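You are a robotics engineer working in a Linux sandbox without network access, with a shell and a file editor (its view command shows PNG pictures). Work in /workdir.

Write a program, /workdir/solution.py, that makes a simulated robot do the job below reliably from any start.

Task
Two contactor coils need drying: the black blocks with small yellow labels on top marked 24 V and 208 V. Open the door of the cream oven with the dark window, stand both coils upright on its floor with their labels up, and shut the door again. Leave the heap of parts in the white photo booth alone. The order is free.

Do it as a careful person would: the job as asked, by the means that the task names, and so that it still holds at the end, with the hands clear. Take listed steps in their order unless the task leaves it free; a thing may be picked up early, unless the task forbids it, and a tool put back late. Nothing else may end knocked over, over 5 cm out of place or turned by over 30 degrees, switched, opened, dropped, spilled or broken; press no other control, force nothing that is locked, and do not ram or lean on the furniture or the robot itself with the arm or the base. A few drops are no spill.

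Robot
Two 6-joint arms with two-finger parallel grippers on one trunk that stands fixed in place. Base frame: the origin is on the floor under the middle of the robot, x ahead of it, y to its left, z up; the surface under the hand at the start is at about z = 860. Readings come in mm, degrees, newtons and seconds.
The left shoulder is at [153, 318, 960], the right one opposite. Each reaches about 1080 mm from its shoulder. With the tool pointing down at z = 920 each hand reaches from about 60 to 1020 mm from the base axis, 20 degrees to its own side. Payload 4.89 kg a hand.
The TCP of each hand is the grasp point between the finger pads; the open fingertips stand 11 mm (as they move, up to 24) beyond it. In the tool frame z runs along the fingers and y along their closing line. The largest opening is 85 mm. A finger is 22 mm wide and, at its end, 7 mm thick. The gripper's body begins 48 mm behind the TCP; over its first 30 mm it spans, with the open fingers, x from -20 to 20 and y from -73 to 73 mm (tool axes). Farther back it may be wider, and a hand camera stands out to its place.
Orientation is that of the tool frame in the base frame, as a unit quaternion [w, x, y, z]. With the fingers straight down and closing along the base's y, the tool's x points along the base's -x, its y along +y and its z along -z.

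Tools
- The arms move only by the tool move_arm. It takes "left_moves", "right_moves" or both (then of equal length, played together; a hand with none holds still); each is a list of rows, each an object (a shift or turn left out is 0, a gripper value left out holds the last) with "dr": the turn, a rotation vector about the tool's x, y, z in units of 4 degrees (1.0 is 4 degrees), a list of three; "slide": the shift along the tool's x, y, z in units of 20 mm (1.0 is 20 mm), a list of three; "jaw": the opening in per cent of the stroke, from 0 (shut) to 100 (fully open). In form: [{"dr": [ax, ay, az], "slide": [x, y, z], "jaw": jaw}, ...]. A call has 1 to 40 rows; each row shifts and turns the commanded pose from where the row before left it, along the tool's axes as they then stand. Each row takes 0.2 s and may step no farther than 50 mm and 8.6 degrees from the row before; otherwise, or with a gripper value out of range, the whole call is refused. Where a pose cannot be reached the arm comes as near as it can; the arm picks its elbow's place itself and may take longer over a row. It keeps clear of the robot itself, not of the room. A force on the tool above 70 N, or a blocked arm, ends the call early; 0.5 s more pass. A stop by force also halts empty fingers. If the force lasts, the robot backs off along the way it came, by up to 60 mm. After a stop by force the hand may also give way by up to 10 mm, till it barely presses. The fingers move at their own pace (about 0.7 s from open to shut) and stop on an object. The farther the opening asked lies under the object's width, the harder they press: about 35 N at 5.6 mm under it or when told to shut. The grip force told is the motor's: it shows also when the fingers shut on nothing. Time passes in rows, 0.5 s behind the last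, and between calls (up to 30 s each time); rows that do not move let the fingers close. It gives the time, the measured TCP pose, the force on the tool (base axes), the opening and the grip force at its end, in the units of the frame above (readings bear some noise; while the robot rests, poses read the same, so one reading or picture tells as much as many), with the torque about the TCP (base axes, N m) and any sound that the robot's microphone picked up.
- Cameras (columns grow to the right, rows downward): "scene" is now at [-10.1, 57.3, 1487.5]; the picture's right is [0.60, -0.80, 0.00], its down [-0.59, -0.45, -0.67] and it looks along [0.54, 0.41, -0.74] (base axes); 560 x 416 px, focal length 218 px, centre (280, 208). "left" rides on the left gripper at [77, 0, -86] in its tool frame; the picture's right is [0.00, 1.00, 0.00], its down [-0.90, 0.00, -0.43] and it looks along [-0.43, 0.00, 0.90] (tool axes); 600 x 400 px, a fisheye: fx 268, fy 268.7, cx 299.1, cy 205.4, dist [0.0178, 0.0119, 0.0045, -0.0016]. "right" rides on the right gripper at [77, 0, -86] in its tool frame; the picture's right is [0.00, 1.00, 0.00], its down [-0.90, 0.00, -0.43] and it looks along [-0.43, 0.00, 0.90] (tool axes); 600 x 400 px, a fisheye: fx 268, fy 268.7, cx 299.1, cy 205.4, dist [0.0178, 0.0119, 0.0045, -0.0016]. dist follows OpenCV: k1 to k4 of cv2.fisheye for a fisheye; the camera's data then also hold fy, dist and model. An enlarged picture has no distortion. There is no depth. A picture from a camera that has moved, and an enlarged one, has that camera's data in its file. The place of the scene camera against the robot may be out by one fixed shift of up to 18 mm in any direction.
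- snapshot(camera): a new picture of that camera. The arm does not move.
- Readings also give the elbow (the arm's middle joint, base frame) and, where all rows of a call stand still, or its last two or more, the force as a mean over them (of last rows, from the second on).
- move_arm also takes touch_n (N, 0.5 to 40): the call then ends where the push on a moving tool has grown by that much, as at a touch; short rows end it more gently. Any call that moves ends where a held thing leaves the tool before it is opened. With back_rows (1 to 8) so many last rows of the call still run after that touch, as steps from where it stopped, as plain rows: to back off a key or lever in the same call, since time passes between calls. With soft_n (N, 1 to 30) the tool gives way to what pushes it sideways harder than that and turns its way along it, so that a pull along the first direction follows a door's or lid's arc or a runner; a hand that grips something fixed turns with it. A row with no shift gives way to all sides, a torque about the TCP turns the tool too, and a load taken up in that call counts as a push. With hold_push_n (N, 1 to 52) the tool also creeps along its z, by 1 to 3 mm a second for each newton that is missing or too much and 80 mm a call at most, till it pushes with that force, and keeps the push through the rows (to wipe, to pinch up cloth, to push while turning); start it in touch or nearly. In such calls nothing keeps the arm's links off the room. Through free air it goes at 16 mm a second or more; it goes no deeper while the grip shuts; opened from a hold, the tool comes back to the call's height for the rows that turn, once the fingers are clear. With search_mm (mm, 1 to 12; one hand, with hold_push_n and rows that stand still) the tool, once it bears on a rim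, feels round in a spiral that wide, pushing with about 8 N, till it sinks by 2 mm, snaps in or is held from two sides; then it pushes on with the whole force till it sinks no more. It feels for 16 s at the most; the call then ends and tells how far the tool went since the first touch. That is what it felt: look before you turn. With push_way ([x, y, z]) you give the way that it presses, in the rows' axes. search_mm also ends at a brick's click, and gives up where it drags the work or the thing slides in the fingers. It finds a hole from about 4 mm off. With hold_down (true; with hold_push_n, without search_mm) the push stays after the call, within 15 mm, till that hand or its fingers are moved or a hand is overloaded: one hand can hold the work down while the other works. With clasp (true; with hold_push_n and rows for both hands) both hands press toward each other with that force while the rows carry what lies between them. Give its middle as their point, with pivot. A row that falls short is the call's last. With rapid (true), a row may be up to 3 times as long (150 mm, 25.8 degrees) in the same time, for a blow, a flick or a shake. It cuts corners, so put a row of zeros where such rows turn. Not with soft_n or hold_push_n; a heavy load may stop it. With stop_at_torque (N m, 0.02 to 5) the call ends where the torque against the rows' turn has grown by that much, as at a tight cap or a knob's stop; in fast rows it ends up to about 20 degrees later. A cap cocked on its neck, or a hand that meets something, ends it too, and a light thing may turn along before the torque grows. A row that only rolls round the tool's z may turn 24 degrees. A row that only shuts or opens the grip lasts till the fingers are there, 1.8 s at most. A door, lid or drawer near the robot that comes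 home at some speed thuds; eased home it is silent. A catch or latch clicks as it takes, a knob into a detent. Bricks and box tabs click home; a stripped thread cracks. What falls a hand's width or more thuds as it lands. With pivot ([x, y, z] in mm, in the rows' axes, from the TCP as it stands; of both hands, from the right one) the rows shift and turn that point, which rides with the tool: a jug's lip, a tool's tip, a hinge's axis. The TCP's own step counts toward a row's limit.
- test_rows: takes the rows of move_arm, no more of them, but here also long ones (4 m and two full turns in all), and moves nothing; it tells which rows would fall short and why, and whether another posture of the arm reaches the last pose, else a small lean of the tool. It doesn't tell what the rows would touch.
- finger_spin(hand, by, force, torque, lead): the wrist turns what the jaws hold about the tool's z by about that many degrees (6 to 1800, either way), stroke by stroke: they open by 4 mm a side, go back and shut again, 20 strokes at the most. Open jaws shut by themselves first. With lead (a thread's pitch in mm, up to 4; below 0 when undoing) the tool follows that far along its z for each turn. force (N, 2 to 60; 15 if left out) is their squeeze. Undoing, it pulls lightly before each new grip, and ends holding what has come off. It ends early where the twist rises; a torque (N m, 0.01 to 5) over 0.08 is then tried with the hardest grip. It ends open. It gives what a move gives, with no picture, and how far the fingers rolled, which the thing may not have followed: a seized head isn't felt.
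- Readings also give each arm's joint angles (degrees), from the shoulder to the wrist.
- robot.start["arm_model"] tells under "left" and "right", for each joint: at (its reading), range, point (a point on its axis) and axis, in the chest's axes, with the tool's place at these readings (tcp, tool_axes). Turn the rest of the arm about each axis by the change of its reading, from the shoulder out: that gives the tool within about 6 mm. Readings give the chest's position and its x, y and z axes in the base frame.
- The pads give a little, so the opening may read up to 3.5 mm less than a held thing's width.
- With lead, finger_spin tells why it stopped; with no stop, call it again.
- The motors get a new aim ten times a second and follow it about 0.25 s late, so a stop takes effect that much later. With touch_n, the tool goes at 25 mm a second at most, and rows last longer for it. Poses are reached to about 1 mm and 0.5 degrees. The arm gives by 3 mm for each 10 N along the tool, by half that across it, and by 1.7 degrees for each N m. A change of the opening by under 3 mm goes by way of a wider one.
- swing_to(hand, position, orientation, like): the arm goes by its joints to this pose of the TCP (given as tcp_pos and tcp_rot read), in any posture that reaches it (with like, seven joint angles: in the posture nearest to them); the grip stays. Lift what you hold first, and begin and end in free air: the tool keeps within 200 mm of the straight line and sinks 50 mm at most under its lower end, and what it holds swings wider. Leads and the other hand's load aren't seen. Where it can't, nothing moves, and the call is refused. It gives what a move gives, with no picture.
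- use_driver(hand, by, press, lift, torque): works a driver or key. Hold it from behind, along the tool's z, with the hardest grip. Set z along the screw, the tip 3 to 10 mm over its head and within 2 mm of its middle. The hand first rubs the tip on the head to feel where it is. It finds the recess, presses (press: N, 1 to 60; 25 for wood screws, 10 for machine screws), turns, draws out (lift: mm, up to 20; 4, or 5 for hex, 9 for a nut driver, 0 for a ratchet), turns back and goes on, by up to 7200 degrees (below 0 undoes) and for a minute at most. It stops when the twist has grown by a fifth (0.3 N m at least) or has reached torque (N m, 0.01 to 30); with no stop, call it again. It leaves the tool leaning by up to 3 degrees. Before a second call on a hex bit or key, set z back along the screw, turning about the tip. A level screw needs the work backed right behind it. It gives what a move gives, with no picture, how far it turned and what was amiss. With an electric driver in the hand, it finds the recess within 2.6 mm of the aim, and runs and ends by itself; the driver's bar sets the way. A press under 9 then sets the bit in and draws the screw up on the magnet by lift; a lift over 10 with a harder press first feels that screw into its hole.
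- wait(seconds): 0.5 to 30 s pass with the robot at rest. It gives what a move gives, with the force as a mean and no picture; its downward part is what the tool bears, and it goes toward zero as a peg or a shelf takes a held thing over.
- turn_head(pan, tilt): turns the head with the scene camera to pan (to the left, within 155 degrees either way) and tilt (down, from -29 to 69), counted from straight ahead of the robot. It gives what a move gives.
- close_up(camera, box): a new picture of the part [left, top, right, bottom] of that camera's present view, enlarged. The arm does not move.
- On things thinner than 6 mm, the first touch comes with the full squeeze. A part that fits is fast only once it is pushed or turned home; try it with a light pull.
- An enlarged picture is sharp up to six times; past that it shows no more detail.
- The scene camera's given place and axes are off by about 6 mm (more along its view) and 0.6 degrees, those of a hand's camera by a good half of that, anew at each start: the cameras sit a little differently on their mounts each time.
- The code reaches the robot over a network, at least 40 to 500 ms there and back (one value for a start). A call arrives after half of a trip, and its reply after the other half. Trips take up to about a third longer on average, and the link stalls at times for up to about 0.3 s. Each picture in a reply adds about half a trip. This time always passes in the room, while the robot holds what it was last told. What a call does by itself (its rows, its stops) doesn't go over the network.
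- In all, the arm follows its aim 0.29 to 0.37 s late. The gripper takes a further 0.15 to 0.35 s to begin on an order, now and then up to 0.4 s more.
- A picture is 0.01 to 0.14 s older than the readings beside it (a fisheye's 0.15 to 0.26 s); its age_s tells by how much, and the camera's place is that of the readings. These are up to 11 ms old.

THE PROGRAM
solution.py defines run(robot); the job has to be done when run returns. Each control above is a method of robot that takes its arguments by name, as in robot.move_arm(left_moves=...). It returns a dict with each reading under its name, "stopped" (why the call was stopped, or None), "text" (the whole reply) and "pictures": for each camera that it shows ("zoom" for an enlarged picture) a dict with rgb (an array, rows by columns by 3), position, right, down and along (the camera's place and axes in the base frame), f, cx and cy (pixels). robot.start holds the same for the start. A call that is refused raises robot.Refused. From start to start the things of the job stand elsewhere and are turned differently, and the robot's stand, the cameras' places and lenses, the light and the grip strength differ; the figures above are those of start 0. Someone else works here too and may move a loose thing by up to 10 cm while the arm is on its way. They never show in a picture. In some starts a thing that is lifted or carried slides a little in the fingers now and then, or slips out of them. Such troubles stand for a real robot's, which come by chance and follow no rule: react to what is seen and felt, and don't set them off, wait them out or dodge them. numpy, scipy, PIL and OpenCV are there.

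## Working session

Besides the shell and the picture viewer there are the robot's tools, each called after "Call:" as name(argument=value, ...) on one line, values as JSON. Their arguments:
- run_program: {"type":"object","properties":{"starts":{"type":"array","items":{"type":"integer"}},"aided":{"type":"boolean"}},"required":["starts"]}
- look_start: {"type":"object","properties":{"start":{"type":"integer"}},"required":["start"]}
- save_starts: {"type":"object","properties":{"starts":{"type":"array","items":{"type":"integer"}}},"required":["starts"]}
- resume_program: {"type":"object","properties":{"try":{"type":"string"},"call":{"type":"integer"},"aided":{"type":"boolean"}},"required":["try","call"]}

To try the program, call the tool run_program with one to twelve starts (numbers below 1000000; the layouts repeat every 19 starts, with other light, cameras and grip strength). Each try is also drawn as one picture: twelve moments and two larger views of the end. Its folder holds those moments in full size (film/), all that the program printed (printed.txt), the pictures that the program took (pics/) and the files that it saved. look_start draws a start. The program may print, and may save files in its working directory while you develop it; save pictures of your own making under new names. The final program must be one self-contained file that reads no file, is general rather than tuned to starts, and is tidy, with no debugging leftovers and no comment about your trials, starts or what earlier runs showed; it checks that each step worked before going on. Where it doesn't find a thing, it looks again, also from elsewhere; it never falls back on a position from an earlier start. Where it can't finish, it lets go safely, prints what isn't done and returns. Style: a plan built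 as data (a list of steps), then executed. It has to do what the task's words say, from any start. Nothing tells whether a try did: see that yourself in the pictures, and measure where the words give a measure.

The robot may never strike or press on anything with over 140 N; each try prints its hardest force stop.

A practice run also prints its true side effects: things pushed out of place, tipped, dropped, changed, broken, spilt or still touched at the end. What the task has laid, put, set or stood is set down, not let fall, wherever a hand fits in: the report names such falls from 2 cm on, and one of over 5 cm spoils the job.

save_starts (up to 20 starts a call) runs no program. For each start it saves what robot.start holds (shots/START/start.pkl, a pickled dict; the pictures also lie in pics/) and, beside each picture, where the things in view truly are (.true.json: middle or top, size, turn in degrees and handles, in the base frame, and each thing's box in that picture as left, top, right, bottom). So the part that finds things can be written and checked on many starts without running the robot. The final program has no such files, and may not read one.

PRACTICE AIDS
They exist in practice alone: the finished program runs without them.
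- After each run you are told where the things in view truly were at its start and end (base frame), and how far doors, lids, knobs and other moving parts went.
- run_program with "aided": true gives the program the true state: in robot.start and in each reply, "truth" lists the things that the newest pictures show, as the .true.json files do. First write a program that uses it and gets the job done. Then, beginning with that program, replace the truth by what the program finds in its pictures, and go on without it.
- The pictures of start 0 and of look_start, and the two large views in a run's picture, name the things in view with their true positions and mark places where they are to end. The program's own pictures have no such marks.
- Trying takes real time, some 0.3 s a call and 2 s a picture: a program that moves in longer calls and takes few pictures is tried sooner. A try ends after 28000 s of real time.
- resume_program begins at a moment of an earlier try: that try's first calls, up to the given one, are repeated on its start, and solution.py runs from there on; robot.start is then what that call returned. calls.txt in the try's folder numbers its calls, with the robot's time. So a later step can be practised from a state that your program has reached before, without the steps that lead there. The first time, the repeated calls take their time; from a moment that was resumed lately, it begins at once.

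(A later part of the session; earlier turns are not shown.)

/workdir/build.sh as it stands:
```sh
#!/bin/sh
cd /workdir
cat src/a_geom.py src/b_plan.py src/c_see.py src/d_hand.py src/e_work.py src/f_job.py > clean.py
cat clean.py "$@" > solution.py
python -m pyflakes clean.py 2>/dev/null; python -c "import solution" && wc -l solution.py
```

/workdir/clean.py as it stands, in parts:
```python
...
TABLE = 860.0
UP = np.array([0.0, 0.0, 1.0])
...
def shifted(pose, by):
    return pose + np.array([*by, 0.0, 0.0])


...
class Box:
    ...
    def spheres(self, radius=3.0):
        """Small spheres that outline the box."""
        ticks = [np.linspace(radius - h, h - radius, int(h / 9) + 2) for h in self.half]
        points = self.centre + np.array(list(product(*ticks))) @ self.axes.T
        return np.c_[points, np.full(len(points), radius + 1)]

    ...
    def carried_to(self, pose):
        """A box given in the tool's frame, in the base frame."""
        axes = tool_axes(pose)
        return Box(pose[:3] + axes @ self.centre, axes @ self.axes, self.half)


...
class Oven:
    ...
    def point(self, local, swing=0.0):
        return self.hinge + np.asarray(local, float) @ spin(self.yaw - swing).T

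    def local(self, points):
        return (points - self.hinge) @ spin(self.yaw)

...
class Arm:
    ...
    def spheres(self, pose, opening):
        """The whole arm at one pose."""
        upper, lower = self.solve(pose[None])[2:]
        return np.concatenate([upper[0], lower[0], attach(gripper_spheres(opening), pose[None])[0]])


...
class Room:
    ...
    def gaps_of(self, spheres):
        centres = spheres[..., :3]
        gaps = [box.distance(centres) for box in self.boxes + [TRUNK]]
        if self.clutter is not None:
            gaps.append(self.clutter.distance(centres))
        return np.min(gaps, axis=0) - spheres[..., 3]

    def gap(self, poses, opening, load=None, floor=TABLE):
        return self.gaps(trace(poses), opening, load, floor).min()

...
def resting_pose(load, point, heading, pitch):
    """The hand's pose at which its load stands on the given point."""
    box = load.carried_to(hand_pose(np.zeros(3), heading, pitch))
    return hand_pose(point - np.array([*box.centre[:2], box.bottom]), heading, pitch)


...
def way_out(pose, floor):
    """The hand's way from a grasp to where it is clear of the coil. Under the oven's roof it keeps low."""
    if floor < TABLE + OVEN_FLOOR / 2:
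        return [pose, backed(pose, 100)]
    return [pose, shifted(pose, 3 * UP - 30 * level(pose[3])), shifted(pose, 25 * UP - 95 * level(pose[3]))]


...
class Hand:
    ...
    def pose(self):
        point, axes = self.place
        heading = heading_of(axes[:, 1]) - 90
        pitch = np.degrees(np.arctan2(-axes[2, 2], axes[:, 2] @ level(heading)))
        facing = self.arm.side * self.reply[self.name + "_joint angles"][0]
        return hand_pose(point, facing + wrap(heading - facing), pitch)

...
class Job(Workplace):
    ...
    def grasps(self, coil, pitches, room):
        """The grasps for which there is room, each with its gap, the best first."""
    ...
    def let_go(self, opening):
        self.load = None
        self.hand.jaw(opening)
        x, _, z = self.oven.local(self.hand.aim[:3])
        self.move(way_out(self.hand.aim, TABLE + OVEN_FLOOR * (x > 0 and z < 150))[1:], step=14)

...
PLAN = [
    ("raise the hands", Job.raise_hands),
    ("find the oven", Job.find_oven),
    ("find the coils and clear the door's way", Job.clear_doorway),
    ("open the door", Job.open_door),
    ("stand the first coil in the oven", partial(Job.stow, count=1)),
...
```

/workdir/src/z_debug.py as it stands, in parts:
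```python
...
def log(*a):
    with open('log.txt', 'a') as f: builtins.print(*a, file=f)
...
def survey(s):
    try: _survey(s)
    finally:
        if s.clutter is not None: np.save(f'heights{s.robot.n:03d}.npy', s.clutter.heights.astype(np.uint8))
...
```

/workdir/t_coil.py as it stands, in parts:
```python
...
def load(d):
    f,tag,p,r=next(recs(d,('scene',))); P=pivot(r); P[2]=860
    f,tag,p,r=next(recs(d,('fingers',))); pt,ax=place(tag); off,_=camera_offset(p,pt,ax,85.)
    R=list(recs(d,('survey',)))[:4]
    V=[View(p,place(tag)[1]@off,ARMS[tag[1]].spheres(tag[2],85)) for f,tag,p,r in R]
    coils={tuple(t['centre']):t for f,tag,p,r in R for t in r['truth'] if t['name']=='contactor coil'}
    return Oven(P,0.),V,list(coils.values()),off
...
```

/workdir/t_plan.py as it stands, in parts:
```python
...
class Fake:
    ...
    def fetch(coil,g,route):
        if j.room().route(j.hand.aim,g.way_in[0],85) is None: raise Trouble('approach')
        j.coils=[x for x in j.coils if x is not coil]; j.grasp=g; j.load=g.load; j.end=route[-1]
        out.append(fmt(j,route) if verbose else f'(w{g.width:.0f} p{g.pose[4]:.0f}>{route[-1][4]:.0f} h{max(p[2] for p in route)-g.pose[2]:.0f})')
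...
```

```bash
cd /workdir; cat > src/x_lay.py <<'EOF'


def lay_down(job):
    rng = np.random.default_rng(int(job.robot.start['pictures']['left']['rgb'].sum()) + SEED)
    job.survey()
    flat = rng.random() < 0.7
    for want in ((52, 21) if flat else (21, 52)):
        for coil in job.waiting:
            room = job.room(without=coil)
            for g in [g for _, g in job.grasps(coil, (50, 60, 120, 130), room) if g.width == want]:
                pitch = g.pose[4] + (80 if g.pose[4] < 90 else -80)
                for _ in range(60):
                    p = job.oven.point([rng.uniform(-300, -60), rng.uniform(-300, -70), 0])
                    rest = shifted(resting_pose(g.load, p, g.pose[3] + rng.uniform(-120, 120), pitch), 14 * UP)
                    if room.gap(way_out(rest, TABLE), 85) > 8 and room.gaps_of(g.load.carried_to(rest).spheres()).min() > 15:
                        route = room.route(g.lifted, rest, g.width, g.load)
                        if route:
                            log('LAY', want, job.oven.local(p), rest[3:])
                            job.fetch(coil, g, route)
                            job.let_go(85)
                            return
    log('LAY failed')
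SEED = 0
PLAN.insert(4, ("lay a coil down", lay_down))
ATTEMPTS = 5
EOF
./build.sh src/z_debug.py src/x_lay.py; grep -c . p_lie.txt; grep FAIL p_lie.txt p_move.txt | cut -c1-200
```

```text
1450 solution.py
42
p_lie.txt:1 1 left [ -38. -133.   26.] x0 z10 FAIL no way to move a coil to a better place 159sgrep: p_move.txt: No such file or directory
```

Call:
run_program(starts=[0,1,7,8,12,16], aided=true)

```text
start 0: the program ran to its end; ended at 495 s after 179 calls; force stops 0; side effects: coil tipped; picture: runs/018_start0/film.png
truly, at the start (base frame, mm): dryer door middle [730.0, 247.0, 988.0], turned to 0.0 degrees (shut 0.0, open 110.0); contactor coil middle [282.0, 274.0, 896.0], turned 99.0 degrees; coil dryer chamber top [840.0, 243.0, 900.0], turned -90.0 degrees; contactor coil middle [398.0, 184.0, 896.0], turned 75.0 degrees; lid middle [470.0, -20.0, 949.0], turned -90.0 degrees; screw jar middle [470.0, -20.0, 906.0], turned -90.0 degrees; rubber stamp middle [554.0, -40.0, 899.0], turned -80.0 degrees; ink pad middle [639.0, -30.0, 866.0], turned -90.0 degrees; dryer heat dial middle [731.0, 100.0, 986.0], turned to -50.0 degrees (shut -50.0, open 50.0); test card middle [310.0, -25.0, 860.0], turned 0.0 degrees; kitchen scale middle [400.0, -200.0, 869.0], turned -90.0 degrees; printer power switch middle [707.0, -176.0, 945.0], turned to -25.0 degrees (shut -25.0, open 25.0); dryer heat switch middle [726.0, 100.0, 915.0], turned to -25.0 degrees (shut -25.0, open 25.0); print key middle [712.0, -240.0, 935.0], slid to -0.0 (shut 0.0, open 4.0); kitchen scale tare button middle [314.0, -255.0, 879.0], slid to -0.0 (shut 0.0, open 2.0); label roll middle [600.0, -300.0, 886.0], turned -90.0 degrees
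truly, at the end (base frame, mm): dryer door middle [622.0, 387.0, 988.0], turned to 106.1 degrees (shut 0.0, open 110.0); contactor coil middle [786.0, 291.0, 936.0], turned 35.0 degrees; coil dryer chamber top [840.0, 243.0, 900.0], turned -90.0 degrees; contactor coil middle [549.0, 272.0, 870.0], turned -118.0 degrees; kitchen scale tare button middle [314.0, -255.0, 879.0], slid to -0.0 (shut 0.0, open 2.0); kitchen scale middle [400.0, -200.0, 869.0], turned -90.0 degrees; label roll middle [600.0, -300.0, 886.0], turned -90.0 degrees; lid middle [470.0, -20.0, 949.0], turned -90.0 degrees
truly, parts that move: dryer door turns from 0 (shut) to 110 (open) degrees: 0 at the start, 0 to 106.1 on the way, 106.1 at the end; dryer heat dial turns from -50 (shut) to 50 (open) degrees: -50 at the start, -50 to -50 on the way, -50 at the end; printer power switch turns from -25 (shut) to 25 (open) degrees: -25 at the start, -25 to -25 on the way, -25 at the end; dryer heat switch turns from -25 (shut) to 25 (open) degrees: -25 at the start, -25 to -25 on the way, -25 at the end; print key slides from 0 (shut) to 4 (open) mm: -0 at the start, -0 to -0 on the way, -0 at the end; kitchen scale tare button slides from 0 (shut) to 2 (open) mm: -0 at the start, -0 to -0 on the way, -0 at the end; printer lid turns from 0 (shut) to 105 (open) degrees: -0 at the start, -0 to -0 on the way, -0 at the end
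stand the second coil in the oven: the coil slipped out of the fingers
stand the second coil in the oven: no free way for the hand
stand the second coil in the oven: no free way for the hand
stand the second coil in the oven: no free way for the hand
stand the second coil in the oven: no free way for the hand
Not done: stand the second coil in the oven; shut the door; take the hands away

start 1: the program ran to its end; ended at 403 s after 138 calls; force stops 0; side effects: none; picture: runs/018_start1/film.png
truly, at the start (base frame, mm): dryer door middle [730.0, 247.0, 988.0], turned to 0.0 degrees (shut 0.0, open 110.0); contactor coil middle [542.0, 78.0, 896.0], turned -137.0 degrees; contactor coil middle [324.0, 208.0, 896.0], turned -130.0 degrees; lid middle [470.0, -20.0, 949.0], turned -90.0 degrees; screw jar middle [470.0, -20.0, 906.0], turned -90.0 degrees; dryer heat dial middle [731.0, 100.0, 986.0], turned to -50.0 degrees (shut -50.0, open 50.0); rubber stamp middle [633.0, -40.0, 899.0], turned -80.0 degrees; test card middle [310.0, -25.0, 860.0], turned 0.0 degrees; dryer heat switch middle [726.0, 100.0, 915.0], turned to -25.0 degrees (shut -25.0, open 25.0); kitchen scale middle [400.0, -200.0, 869.0], turned -90.0 degrees; printer power switch middle [707.0, -176.0, 945.0], turned to -25.0 degrees (shut -25.0, open 25.0); ink pad middle [718.0, -30.0, 866.0], turned -90.0 degrees; print key middle [712.0, -240.0, 935.0], slid to -0.0 (shut 0.0, open 4.0); kitchen scale tare button middle [314.0, -255.0, 879.0], slid to -0.0 (shut 0.0, open 2.0); label roll middle [600.0, -300.0, 886.0], turned -90.0 degrees
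truly, at the end (base frame, mm): dryer door middle [730.0, 247.0, 988.0], turned to 0.0 degrees (shut 0.0, open 110.0); contactor coil middle [788.0, 225.0, 936.0], turned -170.0 degrees; coil dryer chamber top [840.0, 243.0, 900.0], turned -90.0 degrees; contactor coil middle [785.0, 298.0, 936.0], turned 35.0 degrees; kitchen scale tare button middle [314.0, -255.0, 879.0], slid to -0.0 (shut 0.0, open 2.0); kitchen scale middle [400.0, -200.0, 869.0], turned -90.0 degrees; label roll middle [600.0, -300.0, 886.0], turned -90.0 degrees; lid middle [470.0, -20.0, 949.0], turned -90.0 degrees
truly, parts that move: dryer door turns from 0 (shut) to 110 (open) degrees: 0 at the start, 0 to 106.6 on the way, 0 at the end; dryer heat dial turns from -50 (shut) to 50 (open) degrees: -50 at the start, -50 to -50 on the way, -50 at the end; dryer heat switch turns from -25 (shut) to 25 (open) degrees: -25 at the start, -25 to -25 on the way, -25 at the end; printer power switch turns from -25 (shut) to 25 (open) degrees: -25 at the start, -25 to -25 on the way, -25 at the end; print key slides from 0 (shut) to 4 (open) mm: -0 at the start, -0 to -0 on the way, -0 at the end; kitchen scale tare button slides from 0 (shut) to 2 (open) mm: -0 at the start, -0 to -0 on the way, -0 at the end; printer lid turns from 0 (shut) to 105 (open) degrees: -0 at the start, -0 to -0 on the way, -0 at the end
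Done: both coils stand in the oven and its door is shut.

start 7: the program ran to its end; ended at 575 s after 232 calls; force stops 0; side effects: coil tipped; picture: runs/018_start7/film.png
truly, at the start (base frame, mm): dryer door middle [829.0, -252.0, 988.0], turned to 0.0 degrees (shut 0.0, open 110.0); contactor coil middle [720.0, -438.0, 896.0], turned 156.0 degrees; coil dryer chamber top [940.0, -257.0, 900.0], turned -90.0 degrees; contactor coil middle [552.0, -183.0, 896.0], turned 78.0 degrees; lid middle [570.0, -520.0, 949.0], turned -90.0 degrees; screw jar middle [570.0, -520.0, 906.0], turned -90.0 degrees; rubber stamp middle [666.0, -540.0, 899.0], turned -80.0 degrees; test card middle [410.0, -525.0, 860.0], turned 0.0 degrees; dryer heat dial middle [831.0, -400.0, 986.0], turned to -50.0 degrees (shut -50.0, open 50.0); kitchen scale middle [500.0, -700.0, 869.0], turned -90.0 degrees; ink pad middle [751.0, -530.0, 866.0], turned -90.0 degrees; dryer heat switch middle [826.0, -400.0, 915.0], turned to -25.0 degrees (shut -25.0, open 25.0); printer power switch middle [807.0, -676.0, 945.0], turned to -25.0 degrees (shut -25.0, open 25.0); kitchen scale tare button middle [414.0, -755.0, 879.0], slid to -0.0 (shut 0.0, open 2.0); print key middle [812.0, -740.0, 935.0], slid to -0.0 (shut 0.0, open 4.0); label roll middle [700.0, -800.0, 886.0], turned -90.0 degrees
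truly, at the end (base frame, mm): dryer door middle [721.0, -114.0, 988.0], turned to 105.5 degrees (shut 0.0, open 110.0); contactor coil middle [720.0, -438.0, 896.0], turned 156.0 degrees; coil dryer chamber top [940.0, -257.0, 900.0], turned -90.0 degrees; contactor coil middle [730.0, -242.0, 896.0], turned 63.0 degrees; lid middle [570.0, -520.0, 949.0], turned -90.0 degrees; test card middle [410.0, -525.0, 860.0], turned 0.0 degrees; screw jar middle [570.0, -520.0, 906.0], turned -90.0 degrees
truly, parts that move: dryer door turns from 0 (shut) to 110 (open) degrees: 0 at the start, 0 to 105.5 on the way, 105.5 at the end; dryer heat dial turns from -50 (shut) to 50 (open) degrees: -50 at the start, -50 to -50 on the way, -50 at the end; dryer heat switch turns from -25 (shut) to 25 (open) degrees: -25 at the start, -25 to -25 on the way, -25 at the end; printer power switch turns from -25 (shut) to 25 (open) degrees: -25 at the start, -25 to -25 on the way, -25 at the end; kitchen scale tare button slides from 0 (shut) to 2 (open) mm: -0 at the start, -0 to -0 on the way, -0 at the end; print key slides from 0 (shut) to 4 (open) mm: -0 at the start, -0 to -0 on the way, -0 at the end; printer lid turns from 0 (shut) to 105 (open) degrees: -0 at the start, -0 to -0 on the way, -0 at the end
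lay a coil down: the coil slipped out of the fingers
lay a coil down: the coil slipped out of the fingers
stand the first coil in the oven: a coil is not to be seen
stand the first coil in the oven: a coil is not to be seen
stand the first coil in the oven: a coil is not to be seen
stand the first coil in the oven: a coil is not to be seen
stand the first coil in the oven: a coil is not to be seen
Not done: stand the first coil in the oven; stand the second coil in the oven; shut the door; take the hands away

start 8: the program ran to its end; ended at 686 s after 264 calls; force stops 0; side effects: none; picture: runs/018_start8/film.png
truly, at the start (base frame, mm): dryer door middle [830.0, 347.0, 988.0], turned to 0.0 degrees (shut 0.0, open 110.0); contactor coil middle [609.0, 224.0, 896.0], turned -51.0 degrees; coil dryer chamber top [940.0, 343.0, 900.0], turned -90.0 degrees; contactor coil middle [518.0, 211.0, 896.0], turned -15.0 degrees; lid middle [570.0, 80.0, 949.0], turned -90.0 degrees; test card middle [410.0, 75.0, 860.0], turned 0.0 degrees; screw jar middle [570.0, 80.0, 906.0], turned -90.0 degrees; kitchen scale middle [500.0, -100.0, 869.0], turned -90.0 degrees; kitchen scale tare button middle [414.0, -155.0, 879.0], slid to -0.0 (shut 0.0, open 2.0); rubber stamp middle [659.0, 60.0, 899.0], turned -80.0 degrees
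truly, at the end (base frame, mm): dryer door middle [830.0, 347.0, 988.0], turned to 0.0 degrees (shut 0.0, open 110.0); contactor coil middle [886.0, 324.0, 936.0], turned 5.0 degrees; coil dryer chamber top [940.0, 343.0, 900.0], turned -90.0 degrees; contactor coil middle [884.0, 391.0, 936.0], turned 30.0 degrees; kitchen scale tare button middle [414.0, -155.0, 879.0], slid to -0.0 (shut 0.0, open 2.0); lid middle [570.0, 80.0, 949.0], turned -90.0 degrees; kitchen scale middle [500.0, -100.0, 869.0], turned -90.0 degrees
truly, parts that move: dryer door turns from 0 (shut) to 110 (open) degrees: 0 at the start, 0 to 106.9 on the way, 0 at the end; kitchen scale tare button slides from 0 (shut) to 2 (open) mm: -0 at the start, -0 to -0 on the way, -0 at the end; dryer heat dial turns from -50 (shut) to 50 (open) degrees: -50 at the start, -50 to -50 on the way, -50 at the end; printer power switch turns from -25 (shut) to 25 (open) degrees: -25 at the start, -25 to -25 on the way, -25 at the end; dryer heat switch turns from -25 (shut) to 25 (open) degrees: -25 at the start, -25 to -25 on the way, -25 at the end; print key slides from 0 (shut) to 4 (open) mm: -0 at the start, -0 to -0 on the way, -0 at the end; printer lid turns from 0 (shut) to 105 (open) degrees: -0 at the start, -0 to -0 on the way, -0 at the end
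lay a coil down: the coil slipped out of the fingers
stand the first coil in the oven: the coil slipped out of the fingers
stand the first coil in the oven: the coil slipped out of the fingers
stand the second coil in the oven: the coil has slid too far in the fingers
Done: both coils stand in the oven and its door is shut.

start 12: the program ran to its end; ended at 375 s after 149 calls; force stops 0; side effects: none; picture: runs/018_start12/film.png
truly, at the start (base frame, mm): dryer door middle [730.0, 347.0, 988.0], turned to 0.0 degrees (shut 0.0, open 110.0); contactor coil middle [383.0, 159.0, 896.0], turned 89.0 degrees; coil dryer chamber top [840.0, 343.0, 900.0], turned -90.0 degrees; contactor coil middle [374.0, 324.0, 896.0], turned 94.0 degrees; lid middle [470.0, 80.0, 949.0], turned -90.0 degrees; screw jar middle [470.0, 80.0, 906.0], turned -90.0 degrees; kitchen scale middle [400.0, -100.0, 869.0], turned -90.0 degrees; test card middle [310.0, 75.0, 860.0], turned 0.0 degrees; kitchen scale tare button middle [314.0, -155.0, 879.0], slid to -0.0 (shut 0.0, open 2.0); rubber stamp middle [600.0, 219.0, 899.0], turned -80.0 degrees; printer power switch middle [707.0, -76.0, 945.0], turned to -25.0 degrees (shut -25.0, open 25.0); dryer heat dial middle [731.0, 200.0, 986.0], turned to -50.0 degrees (shut -50.0, open 50.0)
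truly, at the end (base frame, mm): dryer door middle [730.0, 347.0, 988.0], turned to -0.0 degrees (shut 0.0, open 110.0); contactor coil middle [782.0, 392.0, 936.0], turned -150.0 degrees; coil dryer chamber top [840.0, 343.0, 900.0], turned -90.0 degrees; contactor coil middle [787.0, 333.0, 936.0], turned 10.0 degrees; lid middle [470.0, 80.0, 949.0], turned -90.0 degrees; kitchen scale tare button middle [314.0, -155.0, 879.0], slid to -0.0 (shut 0.0, open 2.0); screw jar middle [470.0, 80.0, 906.0], turned -90.0 degrees; kitchen scale middle [400.0, -100.0, 869.0], turned -90.0 degrees; rubber stamp middle [600.0, 219.0, 899.0], turned -80.0 degrees; label roll middle [600.0, -200.0, 886.0], turned -90.0 degrees
truly, parts that move: dryer door turns from 0 (shut) to 110 (open) degrees: 0 at the start, 0 to 106.2 on the way, -0 at the end; kitchen scale tare button slides from 0 (shut) to 2 (open) mm: -0 at the start, -0 to -0 on the way, -0 at the end; printer power switch turns from -25 (shut) to 25 (open) degrees: -25 at the start, -25 to -25 on the way, -25 at the end; dryer heat dial turns from -50 (shut) to 50 (open) degrees: -50 at the start, -50 to -50 on the way, -50 at the end; dryer heat switch turns from -25 (shut) to 25 (open) degrees: -25 at the start, -25 to -25 on the way, -25 at the end; print key slides from 0 (shut) to 4 (open) mm: -0 at the start, -0 to -0 on the way, -0 at the end; printer lid turns from 0 (shut) to 105 (open) degrees: -0 at the start, -0 to -0 on the way, -0 at the end
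stand the second coil in the oven: the coil is no longer where it was
Done: both coils stand in the oven and its door is shut.

start 16: the program ran to its end; ended at 332 s after 136 calls; force stops 0; side effects: none; picture: runs/018_start16/film.png
truly, at the start (base frame, mm): dryer door middle [780.0, 297.0, 988.0], turned to 0.0 degrees (shut 0.0, open 110.0); contactor coil middle [381.0, 167.0, 896.0], turned -99.0 degrees; coil dryer chamber top [890.0, 293.0, 900.0], turned -90.0 degrees; contactor coil middle [523.0, 219.0, 896.0], turned -129.0 degrees; lid middle [520.0, 30.0, 949.0], turned -90.0 degrees; screw jar middle [520.0, 30.0, 906.0], turned -90.0 degrees; test card middle [360.0, 25.0, 860.0], turned 0.0 degrees; kitchen scale middle [450.0, -150.0, 869.0], turned -90.0 degrees; kitchen scale tare button middle [364.0, -205.0, 879.0], slid to -0.0 (shut 0.0, open 2.0); rubber stamp middle [650.0, 95.0, 899.0], turned -80.0 degrees
truly, at the end (base frame, mm): dryer door middle [780.0, 297.0, 988.0], turned to 0.0 degrees (shut 0.0, open 110.0); contactor coil middle [837.0, 342.0, 936.0], turned 29.0 degrees; coil dryer chamber top [890.0, 293.0, 900.0], turned -90.0 degrees; contactor coil middle [834.0, 281.0, 936.0], turned 9.0 degrees; kitchen scale tare button middle [364.0, -205.0, 879.0], slid to -0.0 (shut 0.0, open 2.0); kitchen scale middle [450.0, -150.0, 869.0], turned -90.0 degrees; lid middle [520.0, 30.0, 949.0], turned -90.0 degrees
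truly, parts that move: dryer door turns from 0 (shut) to 110 (open) degrees: 0 at the start, 0 to 106.7 on the way, 0 at the end; kitchen scale tare button slides from 0 (shut) to 2 (open) mm: -0 at the start, -0 to -0 on the way, -0 at the end; dryer heat dial turns from -50 (shut) to 50 (open) degrees: -50 at the start, -50 to -50 on the way, -50 at the end; dryer heat switch turns from -25 (shut) to 25 (open) degrees: -25 at the start, -25 to -25 on the way, -25 at the end; printer power switch turns from -25 (shut) to 25 (open) degrees: -25 at the start, -25 to -25 on the way, -25 at the end; print key slides from 0 (shut) to 4 (open) mm: -0 at the start, -0 to -0 on the way, -0 at the end; printer lid turns from 0 (shut) to 105 (open) degrees: -0 at the start, -0 to -0 on the way, -0 at the end
Done: both coils stand in the oven and its door is shut.
```

```bash
cd /workdir; for d in runs/018_start0 runs/018_start7; do echo $d; sed -n '/LAY/,$p' $d/log.txt | cut -c1-200 | head -70; done
```

```text
runs/018_start0
LAY 52 [-244.9 -108.1    0. ] [94. 40.]
  39  104.6 fit_coil [Box([-329.8 -175.5   35.5] yaw 75 tilt 0 ERR [ 0.6 -0.4 -0.5] 0 tt 0), 0.70] moved [-1.5  0.8  0. ]
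  49  135.5 see_chamber []
  57  153.8 any [Box([-236.4  -91.8   10.5] yaw 6 tilt 90 ERR [ 1.5 -2.3  0.5] 1 tt 90), 0.91] lab 0.17
  57  153.8 any [Box([-445.   -86.2   35.5] yaw -82 tilt 0 ERR [ 1.9 -0.3 -0.5] -2 tt 0), 0.74] lab 0.52
  57  153.8 any [Box([-236.2  -91.9   10.5] yaw 6 tilt 90 ERR [ 1.7 -2.4  0.5] 1 tt 90), 0.91] lab 0.17
  63  170.9 fit_coil [Box([-238.2  -89.9   10.5] yaw 6 tilt 90 ERR [-0.3 -0.4  0.5] 1 tt 90), 0.67] moved [-2.  2.  0.]
  63  170.9 fit_coil [Box([-239.2  -90.    10.5] yaw -176 tilt 90 ERR [-1.3 -0.4  0.5] -1 tt 90), 0.50] moved [-3.  2.  0.]
  63  170.9 find_head [Box([-238.2  -89.9   10.5] yaw 6 tilt 90 ERR [-0.3 -0.4  0.5] 1 tt 90), 0.25]
  63  170.9 plan_stowing Box([-238.2  -89.9   10.5] yaw 6 tilt 90 ERR [-0.3 -0.4  0.5] 1 tt 90) -> None cpu 22
  63  170.9 plan_stowing Box([-445.   -86.2   35.5] yaw -82 tilt 0 ERR [ 1.9 -0.3 -0.5] -2 tt 0) -> [[-443, -101, 61, 98, 40], [-173, -171, 94, 86, 40], [-36, -129, 61, 35, 40], [-36, -129, 87, 35, 40
  65  189.2 fit_coil [Box([-446.5  -87.7   35.5] yaw -82 tilt 0 ERR [ 0.4 -1.8 -0.5] -2 tt 0), 0.84] moved [-1.5 -1.5  0. ]
  70  206.8 slide [ 2.2  0.5 -1. ] 0.70 true [ 1.8 -0.3  0.1] tilt 1
  70  206.8 insertion 7.4 (array([ 41.5, -74.8,  80. ]), array([34.6, 40. ]), np.float64(8.0))
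  stop 73 216.3 stopped in row 10 (left hand): the force on the tool changed by as much as was asked; the commanded pose now l F [0.0, 0.2, -0.1]
  75  221.2 set_down Box([ 54.9 -66.6  75.5] yaw -145 tilt 0 ERR [-2.  -1.  -0.5] -0 tt 0)
  79  227.3 fit_coil [Box([ 60.  -66.2  75.5] yaw 35 tilt 0 ERR [ 3.1 -0.6 -0.5] -0 tt 0), 0.62] moved [3.  0.8 0. ]
  79  227.3 see_chamber [Box([ 60.  -66.2  75.5] yaw 35 tilt 0 ERR [ 3.1 -0.6 -0.5] -0 tt 0)]
  83  233.2 fit_coil [Box([ 60.1 -66.2  75.5] yaw 35 tilt 0 ERR [ 3.2 -0.6 -0.5] -0 tt 0), 0.61] moved [1.1 0.8 0. ]
  83  233.2 see_chamber [Box([ 60.1 -66.2  75.5] yaw 35 tilt 0 ERR [ 3.2 -0.6 -0.5] -0 tt 0)]
  91  251.5 any [Box([-235.8  -91.8   10.5] yaw 6 tilt 90 ERR [ 2.1 -2.3  0.5] 1 tt 90), 0.89] lab 0.17
  91  251.5 any [Box([-236.2  -91.9   10.5] yaw 6 tilt 90 ERR [ 1.7 -2.4  0.5] 1 tt 90), 0.89] lab 0.17
  91  251.5 any [Box([-103.7 -553.1   26. ] yaw 88 tilt 90), 0.43] lab -0.07
  97  267.6 fit_coil [Box([-237.7  -90.9   10.5] yaw 6 tilt 90 ERR [ 0.2 -1.4  0.5] 1 tt 90), 0.68] moved [-1.5  1.   0. ]
  97  267.6 fit_coil [Box([-239.2  -90.    10.5] yaw -176 tilt 90 ERR [-1.3 -0.4  0.5] -1 tt 90), 0.50] moved [-3.  2.  0.]
  97  267.6 find_head [Box([-237.7  -90.9   10.5] yaw 6 tilt 90 ERR [ 0.2 -1.4  0.5] 1 tt 90), 0.24]
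  97  267.6 plan_stowing Box([-237.7  -90.9   10.5] yaw 6 tilt 90 ERR [ 0.2 -1.4  0.5] 1 tt 90) -> None cpu 38
  97  267.6 plan_stowing Box([-110.  -130.    35.5] yaw 180 tilt 0) -> [[-126, -130, 61, 0, 36], [-51, -153, 61, 10, 36], [-51, -153, 87, 10, 36]] cpu 39
  97  267.6 plan_shift Box([-237.7  -90.9   10.5] yaw 6 tilt 90 ERR [ 0.2 -1.4  0.5] 1 tt 90) -> [[-235, -112, 52, -84, 125], [-139, -96, 81, -16, 97], [-146, -105, 87, 63, 60], [-110, -149, 79, 90, 3
  99  274.4 fit_coil [Box([-238.2  -91.4   10.5] yaw 6 tilt 90 ERR [-0.3 -1.9  0.5] 1 tt 90), 0.94] moved [-0.5 -0.5  0. ]
  stop 103 288.7 stopped in row 18 (left hand): the held thing left the tool; the commanded pose is now the measured one F [-1.1, -0.6, 1.0]
PRINT stand the second coil in the oven: the coil slipped out of the fingers
 109  300.1 fit_coil [Box([ 60.1 -66.2  75.5] yaw 35 tilt 0 ERR [ 3.2 -0.6 -0.5] -0 tt 0), 0.61] moved [1.1 0.8 0. ]
 109  300.1 see_chamber [Box([ 60.1 -66.2  75.5] yaw 35 tilt 0 ERR [ 3.2 -0.6 -0.5] -0 tt 0)]
 117  318.4 any [Box([-177.5  -88.7   10.5] yaw 62 tilt 90 ERR [ 2.5 -2.5  0.5] -0 tt 90), 0.84] lab 0.12
 117  318.4 any [Box([-177.6  -88.3   10.5] yaw 62 tilt 90 ERR [ 2.3 -2.1  0.5] -0 tt 90), 0.84] lab 0.12
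 123  334.3 fit_coil [Box([-180.6  -86.8   10.5] yaw 62 tilt 90 ERR [-0.7 -0.6  0.5] -0 tt 90), 0.71] moved [-3.   1.5  0. ]
 123  334.3 fit_coil [Box([-184.1  -85.3   10.5] yaw -118 tilt 90 ERR [-4.2  0.9  0.5] -0 tt 90), 0.52] moved [-6.5  3.   0. ]
 123  334.3 find_head [Box([-180.6  -86.8   10.5] yaw 62 tilt 90 ERR [-0.7 -0.6  0.5] -0 tt 90), 0.49]
 123  334.3 plan_stowing Box([-180.6  -86.8   10.5] yaw 62 tilt 90 ERR [-0.7 -0.6  0.5] -0 tt 90) -> None cpu 46
 123  334.3 plan_stowing Box([-110.  -170.    35.5] yaw 45 tilt 0 ERR [ 69.4 -84.3  25.5] -17 tt 90) -> [[-121, -181, 61, 45, 40], [-52, -156, 61, 16, 40], [-52, -156, 87, 16, 40]] cpu 47
 123  334.3 plan_shift Box([-180.6  -86.8   10.5] yaw 62 tilt 90 ERR [-0.7 -0.6  0.5] -0 tt 90) -> [[-164, -95, 52, -208, 65], [-183, -171, 94, -206, 114], [-124, -156, 76, -225, 155]] cpu 48
PRINT stand the second coil in the oven: no free way for the hand
 127  350.2 fit_coil [Box([ 60.1 -66.2  75.5] yaw 35 tilt 0 ERR [ 3.2 -0.6 -0.5] -0 tt 0), 0.61] moved [1.1 0.8 0. ]
 127  350.2 see_chamber [Box([ 60.1 -66.2  75.5] yaw 35 tilt 0 ERR [ 3.2 -0.6 -0.5] -0 tt 0)]
 135  368.4 any [Box([-177.5  -88.7   10.5] yaw 62 tilt 90 ERR [ 2.5 -2.5  0.5] -0 tt 90), 0.85] lab 0.13
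 135  368.4 any [Box([-177.6  -88.3   10.5] yaw 62 tilt 90 ERR [ 2.3 -2.1  0.5] -0 tt 90), 0.85] lab 0.13
 141  383.9 fit_coil [Box([-180.6  -86.8   10.5] yaw 62 tilt 90 ERR [-0.7 -0.6  0.5] -0 tt 90), 0.71] moved [-3.   1.5  0. ]
 141  383.9 fit_coil [Box([-184.6  -85.3   10.5] yaw -118 tilt 90 ERR [-4.7  0.9  0.5] -0 tt 90), 0.51] moved [-7.  3.  0.]
 141  383.9 find_head [Box([-180.6  -86.8   10.5] yaw 62 tilt 90 ERR [-0.7 -0.6  0.5] -0 tt 90), 0.49]
 141  383.9 plan_stowing Box([-180.6  -86.8   10.5] yaw 62 tilt 90 ERR [-0.7 -0.6  0.5] -0 tt 90) -> None cpu 60
 141  383.9 plan_stowing Box([-110.  -170.    35.5] yaw 45 tilt 0 ERR [ 69.4 -84.3  25.5] -17 tt 90) -> [[-121, -181, 61, 45, 40], [-52, -156, 61, 16, 40], [-52, -156, 87, 16, 40]] cpu 61
 141  383.9 plan_shift Box([-180.6  -86.8   10.5] yaw 62 tilt 90 ERR [-0.7 -0.6  0.5] -0 tt 90) -> [[-164, -95, 52, -208, 65], [-183, -171, 94, -206, 114], [-124, -156, 76, -225, 155]] cpu 62
PRINT stand the second coil in the oven: no free way for the hand
 145  398.1 fit_coil [Box([ 59.9 -66.5  75.5] yaw 35 tilt 0 ERR [ 2.9 -0.9 -0.5] -0 tt 0), 0.62] moved [-1.1 -1.5  0. ]
 145  398.1 see_chamber [Box([ 59.9 -66.5  75.5] yaw 35 tilt 0 ERR [ 2.9 -0.9 -0.5] -0 tt 0)]
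 153  416.4 any [Box([-177.5  -88.6   10.5] yaw 62 tilt 90 ERR [ 2.5 -2.5  0.5] -0 tt 90), 0.84] lab 0.12
 153  416.4 any [Box([-177.6  -88.3   10.5] yaw 62 tilt 90 ERR [ 2.3 -2.1  0.5] -0 tt 90), 0.84] lab 0.13
 159  433.6 fit_coil [Box([-180.5  -86.6   10.5] yaw 62 tilt 90 ERR [-0.5 -0.5  0.5] -0 tt 90), 0.72] moved [-3.  2.  0.]
 159  433.6 fit_coil [Box([-183.5  -83.7   10.5] yaw -118 tilt 90 ERR [-3.5  2.5  0.5] -0 tt 90), 0.54] moved [-6.  5.  0.]
 159  433.6 find_head [Box([-180.5  -86.6   10.5] yaw 62 tilt 90 ERR [-0.5 -0.5  0.5] -0 tt 90), 0.48]
 159  433.6 plan_stowing Box([-180.5  -86.6   10.5] yaw 62 tilt 90 ERR [-0.5 -0.5  0.5] -0 tt 90) -> None cpu 74
 159  433.6 plan_stowing Box([-110.  -170.    35.5] yaw 45 tilt 0 ERR [ 69.4 -84.3  25.5] -17 tt 90) -> [[-121, -181, 61, 45, 40], [-52, -156, 61, 16, 40], [-52, -156, 87, 16, 40]] cpu 75
 159  433.6 plan_shift Box([-180.5  -86.6   10.5] yaw 62 tilt 90 ERR [-0.5 -0.5  0.5] -0 tt 90) -> [[-164, -95, 52, -208, 65], [-183, -170, 94, -206, 114], [-124, -156, 76, -225, 155]] cpu 76
PRINT stand the second coil in the oven: no free way for the hand
 163  448.4 fit_coil [Box([ 59.  -66.1  75.5] yaw 36 tilt 0 ERR [ 2.1 -0.5 -0.5] 1 tt 0), 0.61] moved [ 0.  -1.1  0. ]
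 163  448.4 see_chamber [Box([ 59.  -66.1  75.5] yaw 36 tilt 0 ERR [ 2.1 -0.5 -0.5] 1 tt 0)]
 171  466.7 any [Box([-177.5  -88.6   10.5] yaw 62 tilt 90 ERR [ 2.5 -2.5  0.5] -0 tt 90), 0.84] lab 0.13
 171  466.7 any [Box([-177.6  -88.3   10.5] yaw 62 tilt 90 ERR [ 2.3 -2.1  0.5] -0 tt 90), 0.84] lab 0.13
 177  482.8 fit_coil [Box([-180.1  -86.8   10.5] yaw 62 tilt 90 ERR [-0.2 -0.6  0.5] -0 tt 90), 0.68] moved [-2.5  1.5  0. ]
runs/018_start7
LAY 52 [-212.4 -215.2    0. ] [37. 40.]
  39   96.7 fit_coil [Box([-277.2  -40.1   35.5] yaw 79 tilt 0 ERR [-0.2 -0.9 -0.5] 1 tt 0), 0.66] moved [-0.2  1.8  0. ]
  stop 43 111.5 stopped in row 26 (right hand): the held thing left the tool; the commanded pose is now the measured one F [-0.6, 0.6, -0.4]
PRINT lay a coil down: the coil slipped out of the fingers
  49  121.8 see_chamber []
  57  138.6 any [Box([-108.9 -295.6   35.5] yaw -23 tilt 0 ERR [ 0.1 -1.4 -0.5] 2 tt 0), 0.82] lab 0.42
  57  138.6 any [Box([-235.1 -193.8   10.5] yaw -84 tilt 90 ERR [-0.1 -2.5  0.5] 1 tt 90), 0.87] lab 0.15
  63  153.8 fit_coil [Box([-236.1 -191.8   10.5] yaw -84 tilt 90 ERR [-1.1 -0.5  0.5] 1 tt 90), 0.68] moved [-1.  2.  0.]
  63  153.8 fit_coil [Box([-232.6 -191.8   10.5] yaw 99 tilt 90 ERR [ 2.4 -0.5  0.5] 4 tt 90), 0.47] moved [2.5 2.  0. ]
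  63  153.8 find_head [Box([-236.1 -191.8   10.5] yaw -84 tilt 90 ERR [-1.1 -0.5  0.5] 1 tt 90), 0.24]
LAY 52 [-212.4 -215.2    0. ] [53.8 40. ]
  65  157.9 fit_coil [Box([-236.9 -191.5   10.5] yaw -84 tilt 90 ERR [-1.9 -0.2  0.5] 1 tt 90), 0.53] moved [-0.8  0.2  0. ]
  stop 68 168.0 stopped in row 4 (right hand): the held thing left the tool; the commanded pose is now the measured one F [0.2, -0.1, -0.1]
PRINT lay a coil down: the coil slipped out of the fingers
  74  179.7 see_chamber []
  82  196.4 any [Box([-108.9 -295.    35.5] yaw -23 tilt 0 ERR [ 0.1 -0.8 -0.5] 2 tt 0), 0.80] lab 0.42
  82  196.4 any [Box([-240.1 -196.9   10.5] yaw -81 tilt 90 ERR [-1.1 -2.6  0.5] 0 tt 90), 0.86] lab 0.16
  88  211.4 fit_coil [Box([-237.1 -194.4   10.5] yaw -81 tilt 90 ERR [ 1.9 -0.1  0.5] 0 tt 90), 0.72] moved [3.  2.5 0. ]
  88  211.4 fit_coil [Box([-232.6 -191.9   10.5] yaw 99 tilt 90 ERR [6.4 2.4 0.5] 0 tt 90), 0.48] moved [7.5 5.  0. ]
  88  211.4 find_head [Box([-237.1 -194.4   10.5] yaw -81 tilt 90 ERR [ 1.9 -0.1  0.5] 0 tt 90), 0.24]
LAY 52 [ -88.5 -102.2    0. ] [-27.4  40. ]
  90  214.9 fit_coil [Box([-237.6 -194.1   10.5] yaw -81 tilt 90 ERR [1.4 0.1 0.5] 0 tt 90), 0.54] moved [-0.5  0.2  0. ]
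 100  240.1 see_chamber []
 108  256.8 any [Box([-108.9 -295.6   35.5] yaw -23 tilt 0 ERR [ 0.1 -1.4 -0.5] 2 tt 0), 0.81] lab 0.44
 108  256.8 any [Box([-100.8  -98.8   35.5] yaw 66 tilt 0 ERR [-1.8 -0.5 -0.5] 3 tt 172), 0.65] lab 0.07
 118  281.8 any [Box([-98.2 -98.8  35.5] yaw 62 tilt 0 ERR [ 0.8 -0.5 -0.5] -1 tt 172), 0.58] lab 0.07
 118  281.8 any [Box([-108.2 -295.6   35.5] yaw -23 tilt 0 ERR [ 0.8 -1.4 -0.5] 2 tt 0), 0.81] lab 0.44
 118  281.8 any [Box([ -81.4 -388.8   10.5] yaw 2 tilt 90 ERR [ 27.6 -94.5 -25.5] 26 tt 0), 0.52] lab 0.00
 124  299.0 fit_coil [Box([ -80.9 -392.2   10.5] yaw -4 tilt 90 ERR [ 28.1 -98.  -25.5] 20 tt 0), 0.42] moved [ 0.5 -3.5  0. ]
 124  299.0 fit_coil [Box([ -77.9 -386.8   10.5] yaw 177 tilt 90 ERR [ 31.1 -92.5 -25.5] 21 tt 0), 0.43] moved [3.5 2.  0. ]
 124  299.0 find_head [Box([ -80.9 -392.2   10.5] yaw -4 tilt 90 ERR [ 28.1 -98.  -25.5] 20 tt 0), 0.05]
PRINT stand the first coil in the oven: a coil is not to be seen
 128  307.2 see_chamber []
 136  324.0 any [Box([-108.9 -295.    35.5] yaw -23 tilt 0 ERR [ 0.1 -0.8 -0.5] 2 tt 0), 0.81] lab 0.41
 136  324.0 any [Box([-101.4  -98.8   35.5] yaw 64 tilt 0 ERR [-2.4 -0.5 -0.5] 1 tt 172), 0.65] lab 0.06
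 146  349.8 any [Box([-98.2 -99.4  35.5] yaw 62 tilt 0 ERR [ 0.8 -1.1 -0.5] -1 tt 172), 0.58] lab 0.07
 146  349.8 any [Box([-108.2 -295.6   35.5] yaw -23 tilt 0 ERR [ 0.8 -1.4 -0.5] 2 tt 0), 0.81] lab 0.45
 146  349.8 any [Box([ -81.4 -388.1   10.5] yaw 2 tilt 90 ERR [ 27.6 -93.9 -25.5] 26 tt 0), 0.51] lab 0.00
 152  368.4 fit_coil [Box([ -80.9 -391.1   10.5] yaw -3 tilt 90 ERR [ 28.1 -96.9 -25.5] 21 tt 0), 0.47] moved [ 0.5 -3.   0. ]
 152  368.4 fit_coil [Box([ -77.9 -387.1   10.5] yaw 177 tilt 90 ERR [ 31.1 -92.9 -25.5] 21 tt 0), 0.48] moved [3.5 1.  0. ]
 152  368.4 find_head [Box([ -80.9 -391.1   10.5] yaw -3 tilt 90 ERR [ 28.1 -96.9 -25.5] 21 tt 0), 0.05]
PRINT stand the first coil in the oven: a coil is not to be seen
 156  376.5 see_chamber []
 164  393.3 any [Box([-108.9 -294.4   35.5] yaw -23 tilt 0 ERR [ 0.1 -0.1 -0.5] 2 tt 0), 0.82] lab 0.42
 164  393.3 any [Box([-101.4  -98.1   35.5] yaw 64 tilt 0 ERR [-2.4  0.1 -0.5] 1 tt 172), 0.64] lab 0.06
 174  419.1 any [Box([-100.8  -98.1   35.5] yaw 69 tilt 0 ERR [-1.8  0.1 -0.5] 6 tt 172), 0.62] lab 0.06
 174  419.1 any [Box([-108.2 -295.6   35.5] yaw -23 tilt 0 ERR [ 0.8 -1.4 -0.5] 2 tt 0), 0.82] lab 0.45
 174  419.1 any [Box([ -81.4 -388.8   10.5] yaw 2 tilt 90 ERR [ 27.6 -94.5 -25.5] 26 tt 0), 0.49] lab -0.00
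PRINT stand the first coil in the oven: a coil is not to be seen
 178  435.1 see_chamber []
 186  451.9 any [Box([-108.9 -295.    35.5] yaw -23 tilt 0 ERR [ 0.1 -0.8 -0.5] 2 tt 0), 0.82] lab 0.43
 186  451.9 any [Box([-101.4  -98.8   35.5] yaw 64 tilt 0 ERR [-2.4 -0.5 -0.5] 1 tt 172), 0.65] lab 0.06
 196  476.6 any [Box([ -98.2 -100.    35.5] yaw 62 tilt 0 ERR [ 0.8 -1.8 -0.5] -1 tt 172), 0.59] lab 0.07
 196  476.6 any [Box([-108.2 -295.6   35.5] yaw -23 tilt 0 ERR [ 0.8 -1.4 -0.5] 2 tt 0), 0.81] lab 0.44
 196  476.6 any [Box([ -81.4 -388.8   10.5] yaw 2 tilt 90 ERR [ 27.6 -94.5 -25.5] 26 tt 0), 0.51] lab 0.00
 202  495.4 fit_coil [Box([ -80.9 -391.8   10.5] yaw -3 tilt 90 ERR [ 28.1 -97.5 -25.5] 21 tt 0), 0.41] moved [ 0.5 -3.   0. ]
 202  495.4 fit_coil [Box([ -77.9 -386.2   10.5] yaw 177 tilt 90 ERR [ 31.1 -92.  -25.5] 21 tt 0), 0.44] moved [3.5 2.5 0. ]
 202  495.4 find_head [Box([ -80.9 -391.8   10.5] yaw -3 tilt 90 ERR [ 28.1 -97.5 -25.5] 21 tt 0), 0.04]
PRINT stand the first coil in the oven: a coil is not to be seen
 206  503.6 see_chamber []
 214  520.4 any [Box([-108.9 -295.6   35.5] yaw -23 tilt 0 ERR [ 0.1 -1.4 -0.5] 2 tt 0), 0.81] lab 0.42
 214  520.4 any [Box([-100.8  -98.8   35.5] yaw 64 tilt 0 ERR [-1.8 -0.5 -0.5] 1 tt 172), 0.66] lab 0.06
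 224  546.4 any [Box([-98.2 -99.4  35.5] yaw 62 tilt 0 ERR [ 0.8 -1.1 -0.5] -1 tt 172), 0.59] lab 0.06
 224  546.4 any [Box([-108.2 -295.6   35.5] yaw -23 tilt 0 ERR [ 0.8 -1.4 -0.5] 2 tt 0), 0.82] lab 0.43
 224  546.4 any [Box([ -81.4 -388.1   10.5] yaw 2 tilt 90 ERR [ 27.6 -93.9 -25.5] 26 tt 0), 0.51] lab 0.00
 230  565.8 fit_coil [Box([ -77.9 -391.6   10.5] yaw 3 tilt 90 ERR [ 31.1 -97.4 -25.5] 27 tt 0), 0.46] moved [ 3.5 -3.5  0. ]
 230  565.8 fit_coil [Box([ -77.9 -387.6   10.5] yaw 177 tilt 90 ERR [ 31.1 -93.4 -25.5] 21 tt 0), 0.48] moved [3.5 0.5 0. ]
 230  565.8 find_head [Box([ -77.9 -391.6   10.5] yaw 3 tilt 90 ERR [ 31.1 -97.4 -25.5] 27 tt 0), 0.04]
PRINT stand the first coil in the oven: a coil is not to be seen
PRINT Not done: stand the first coil in the oven; stand the second coil in the oven; shut the door; take the hands away
```

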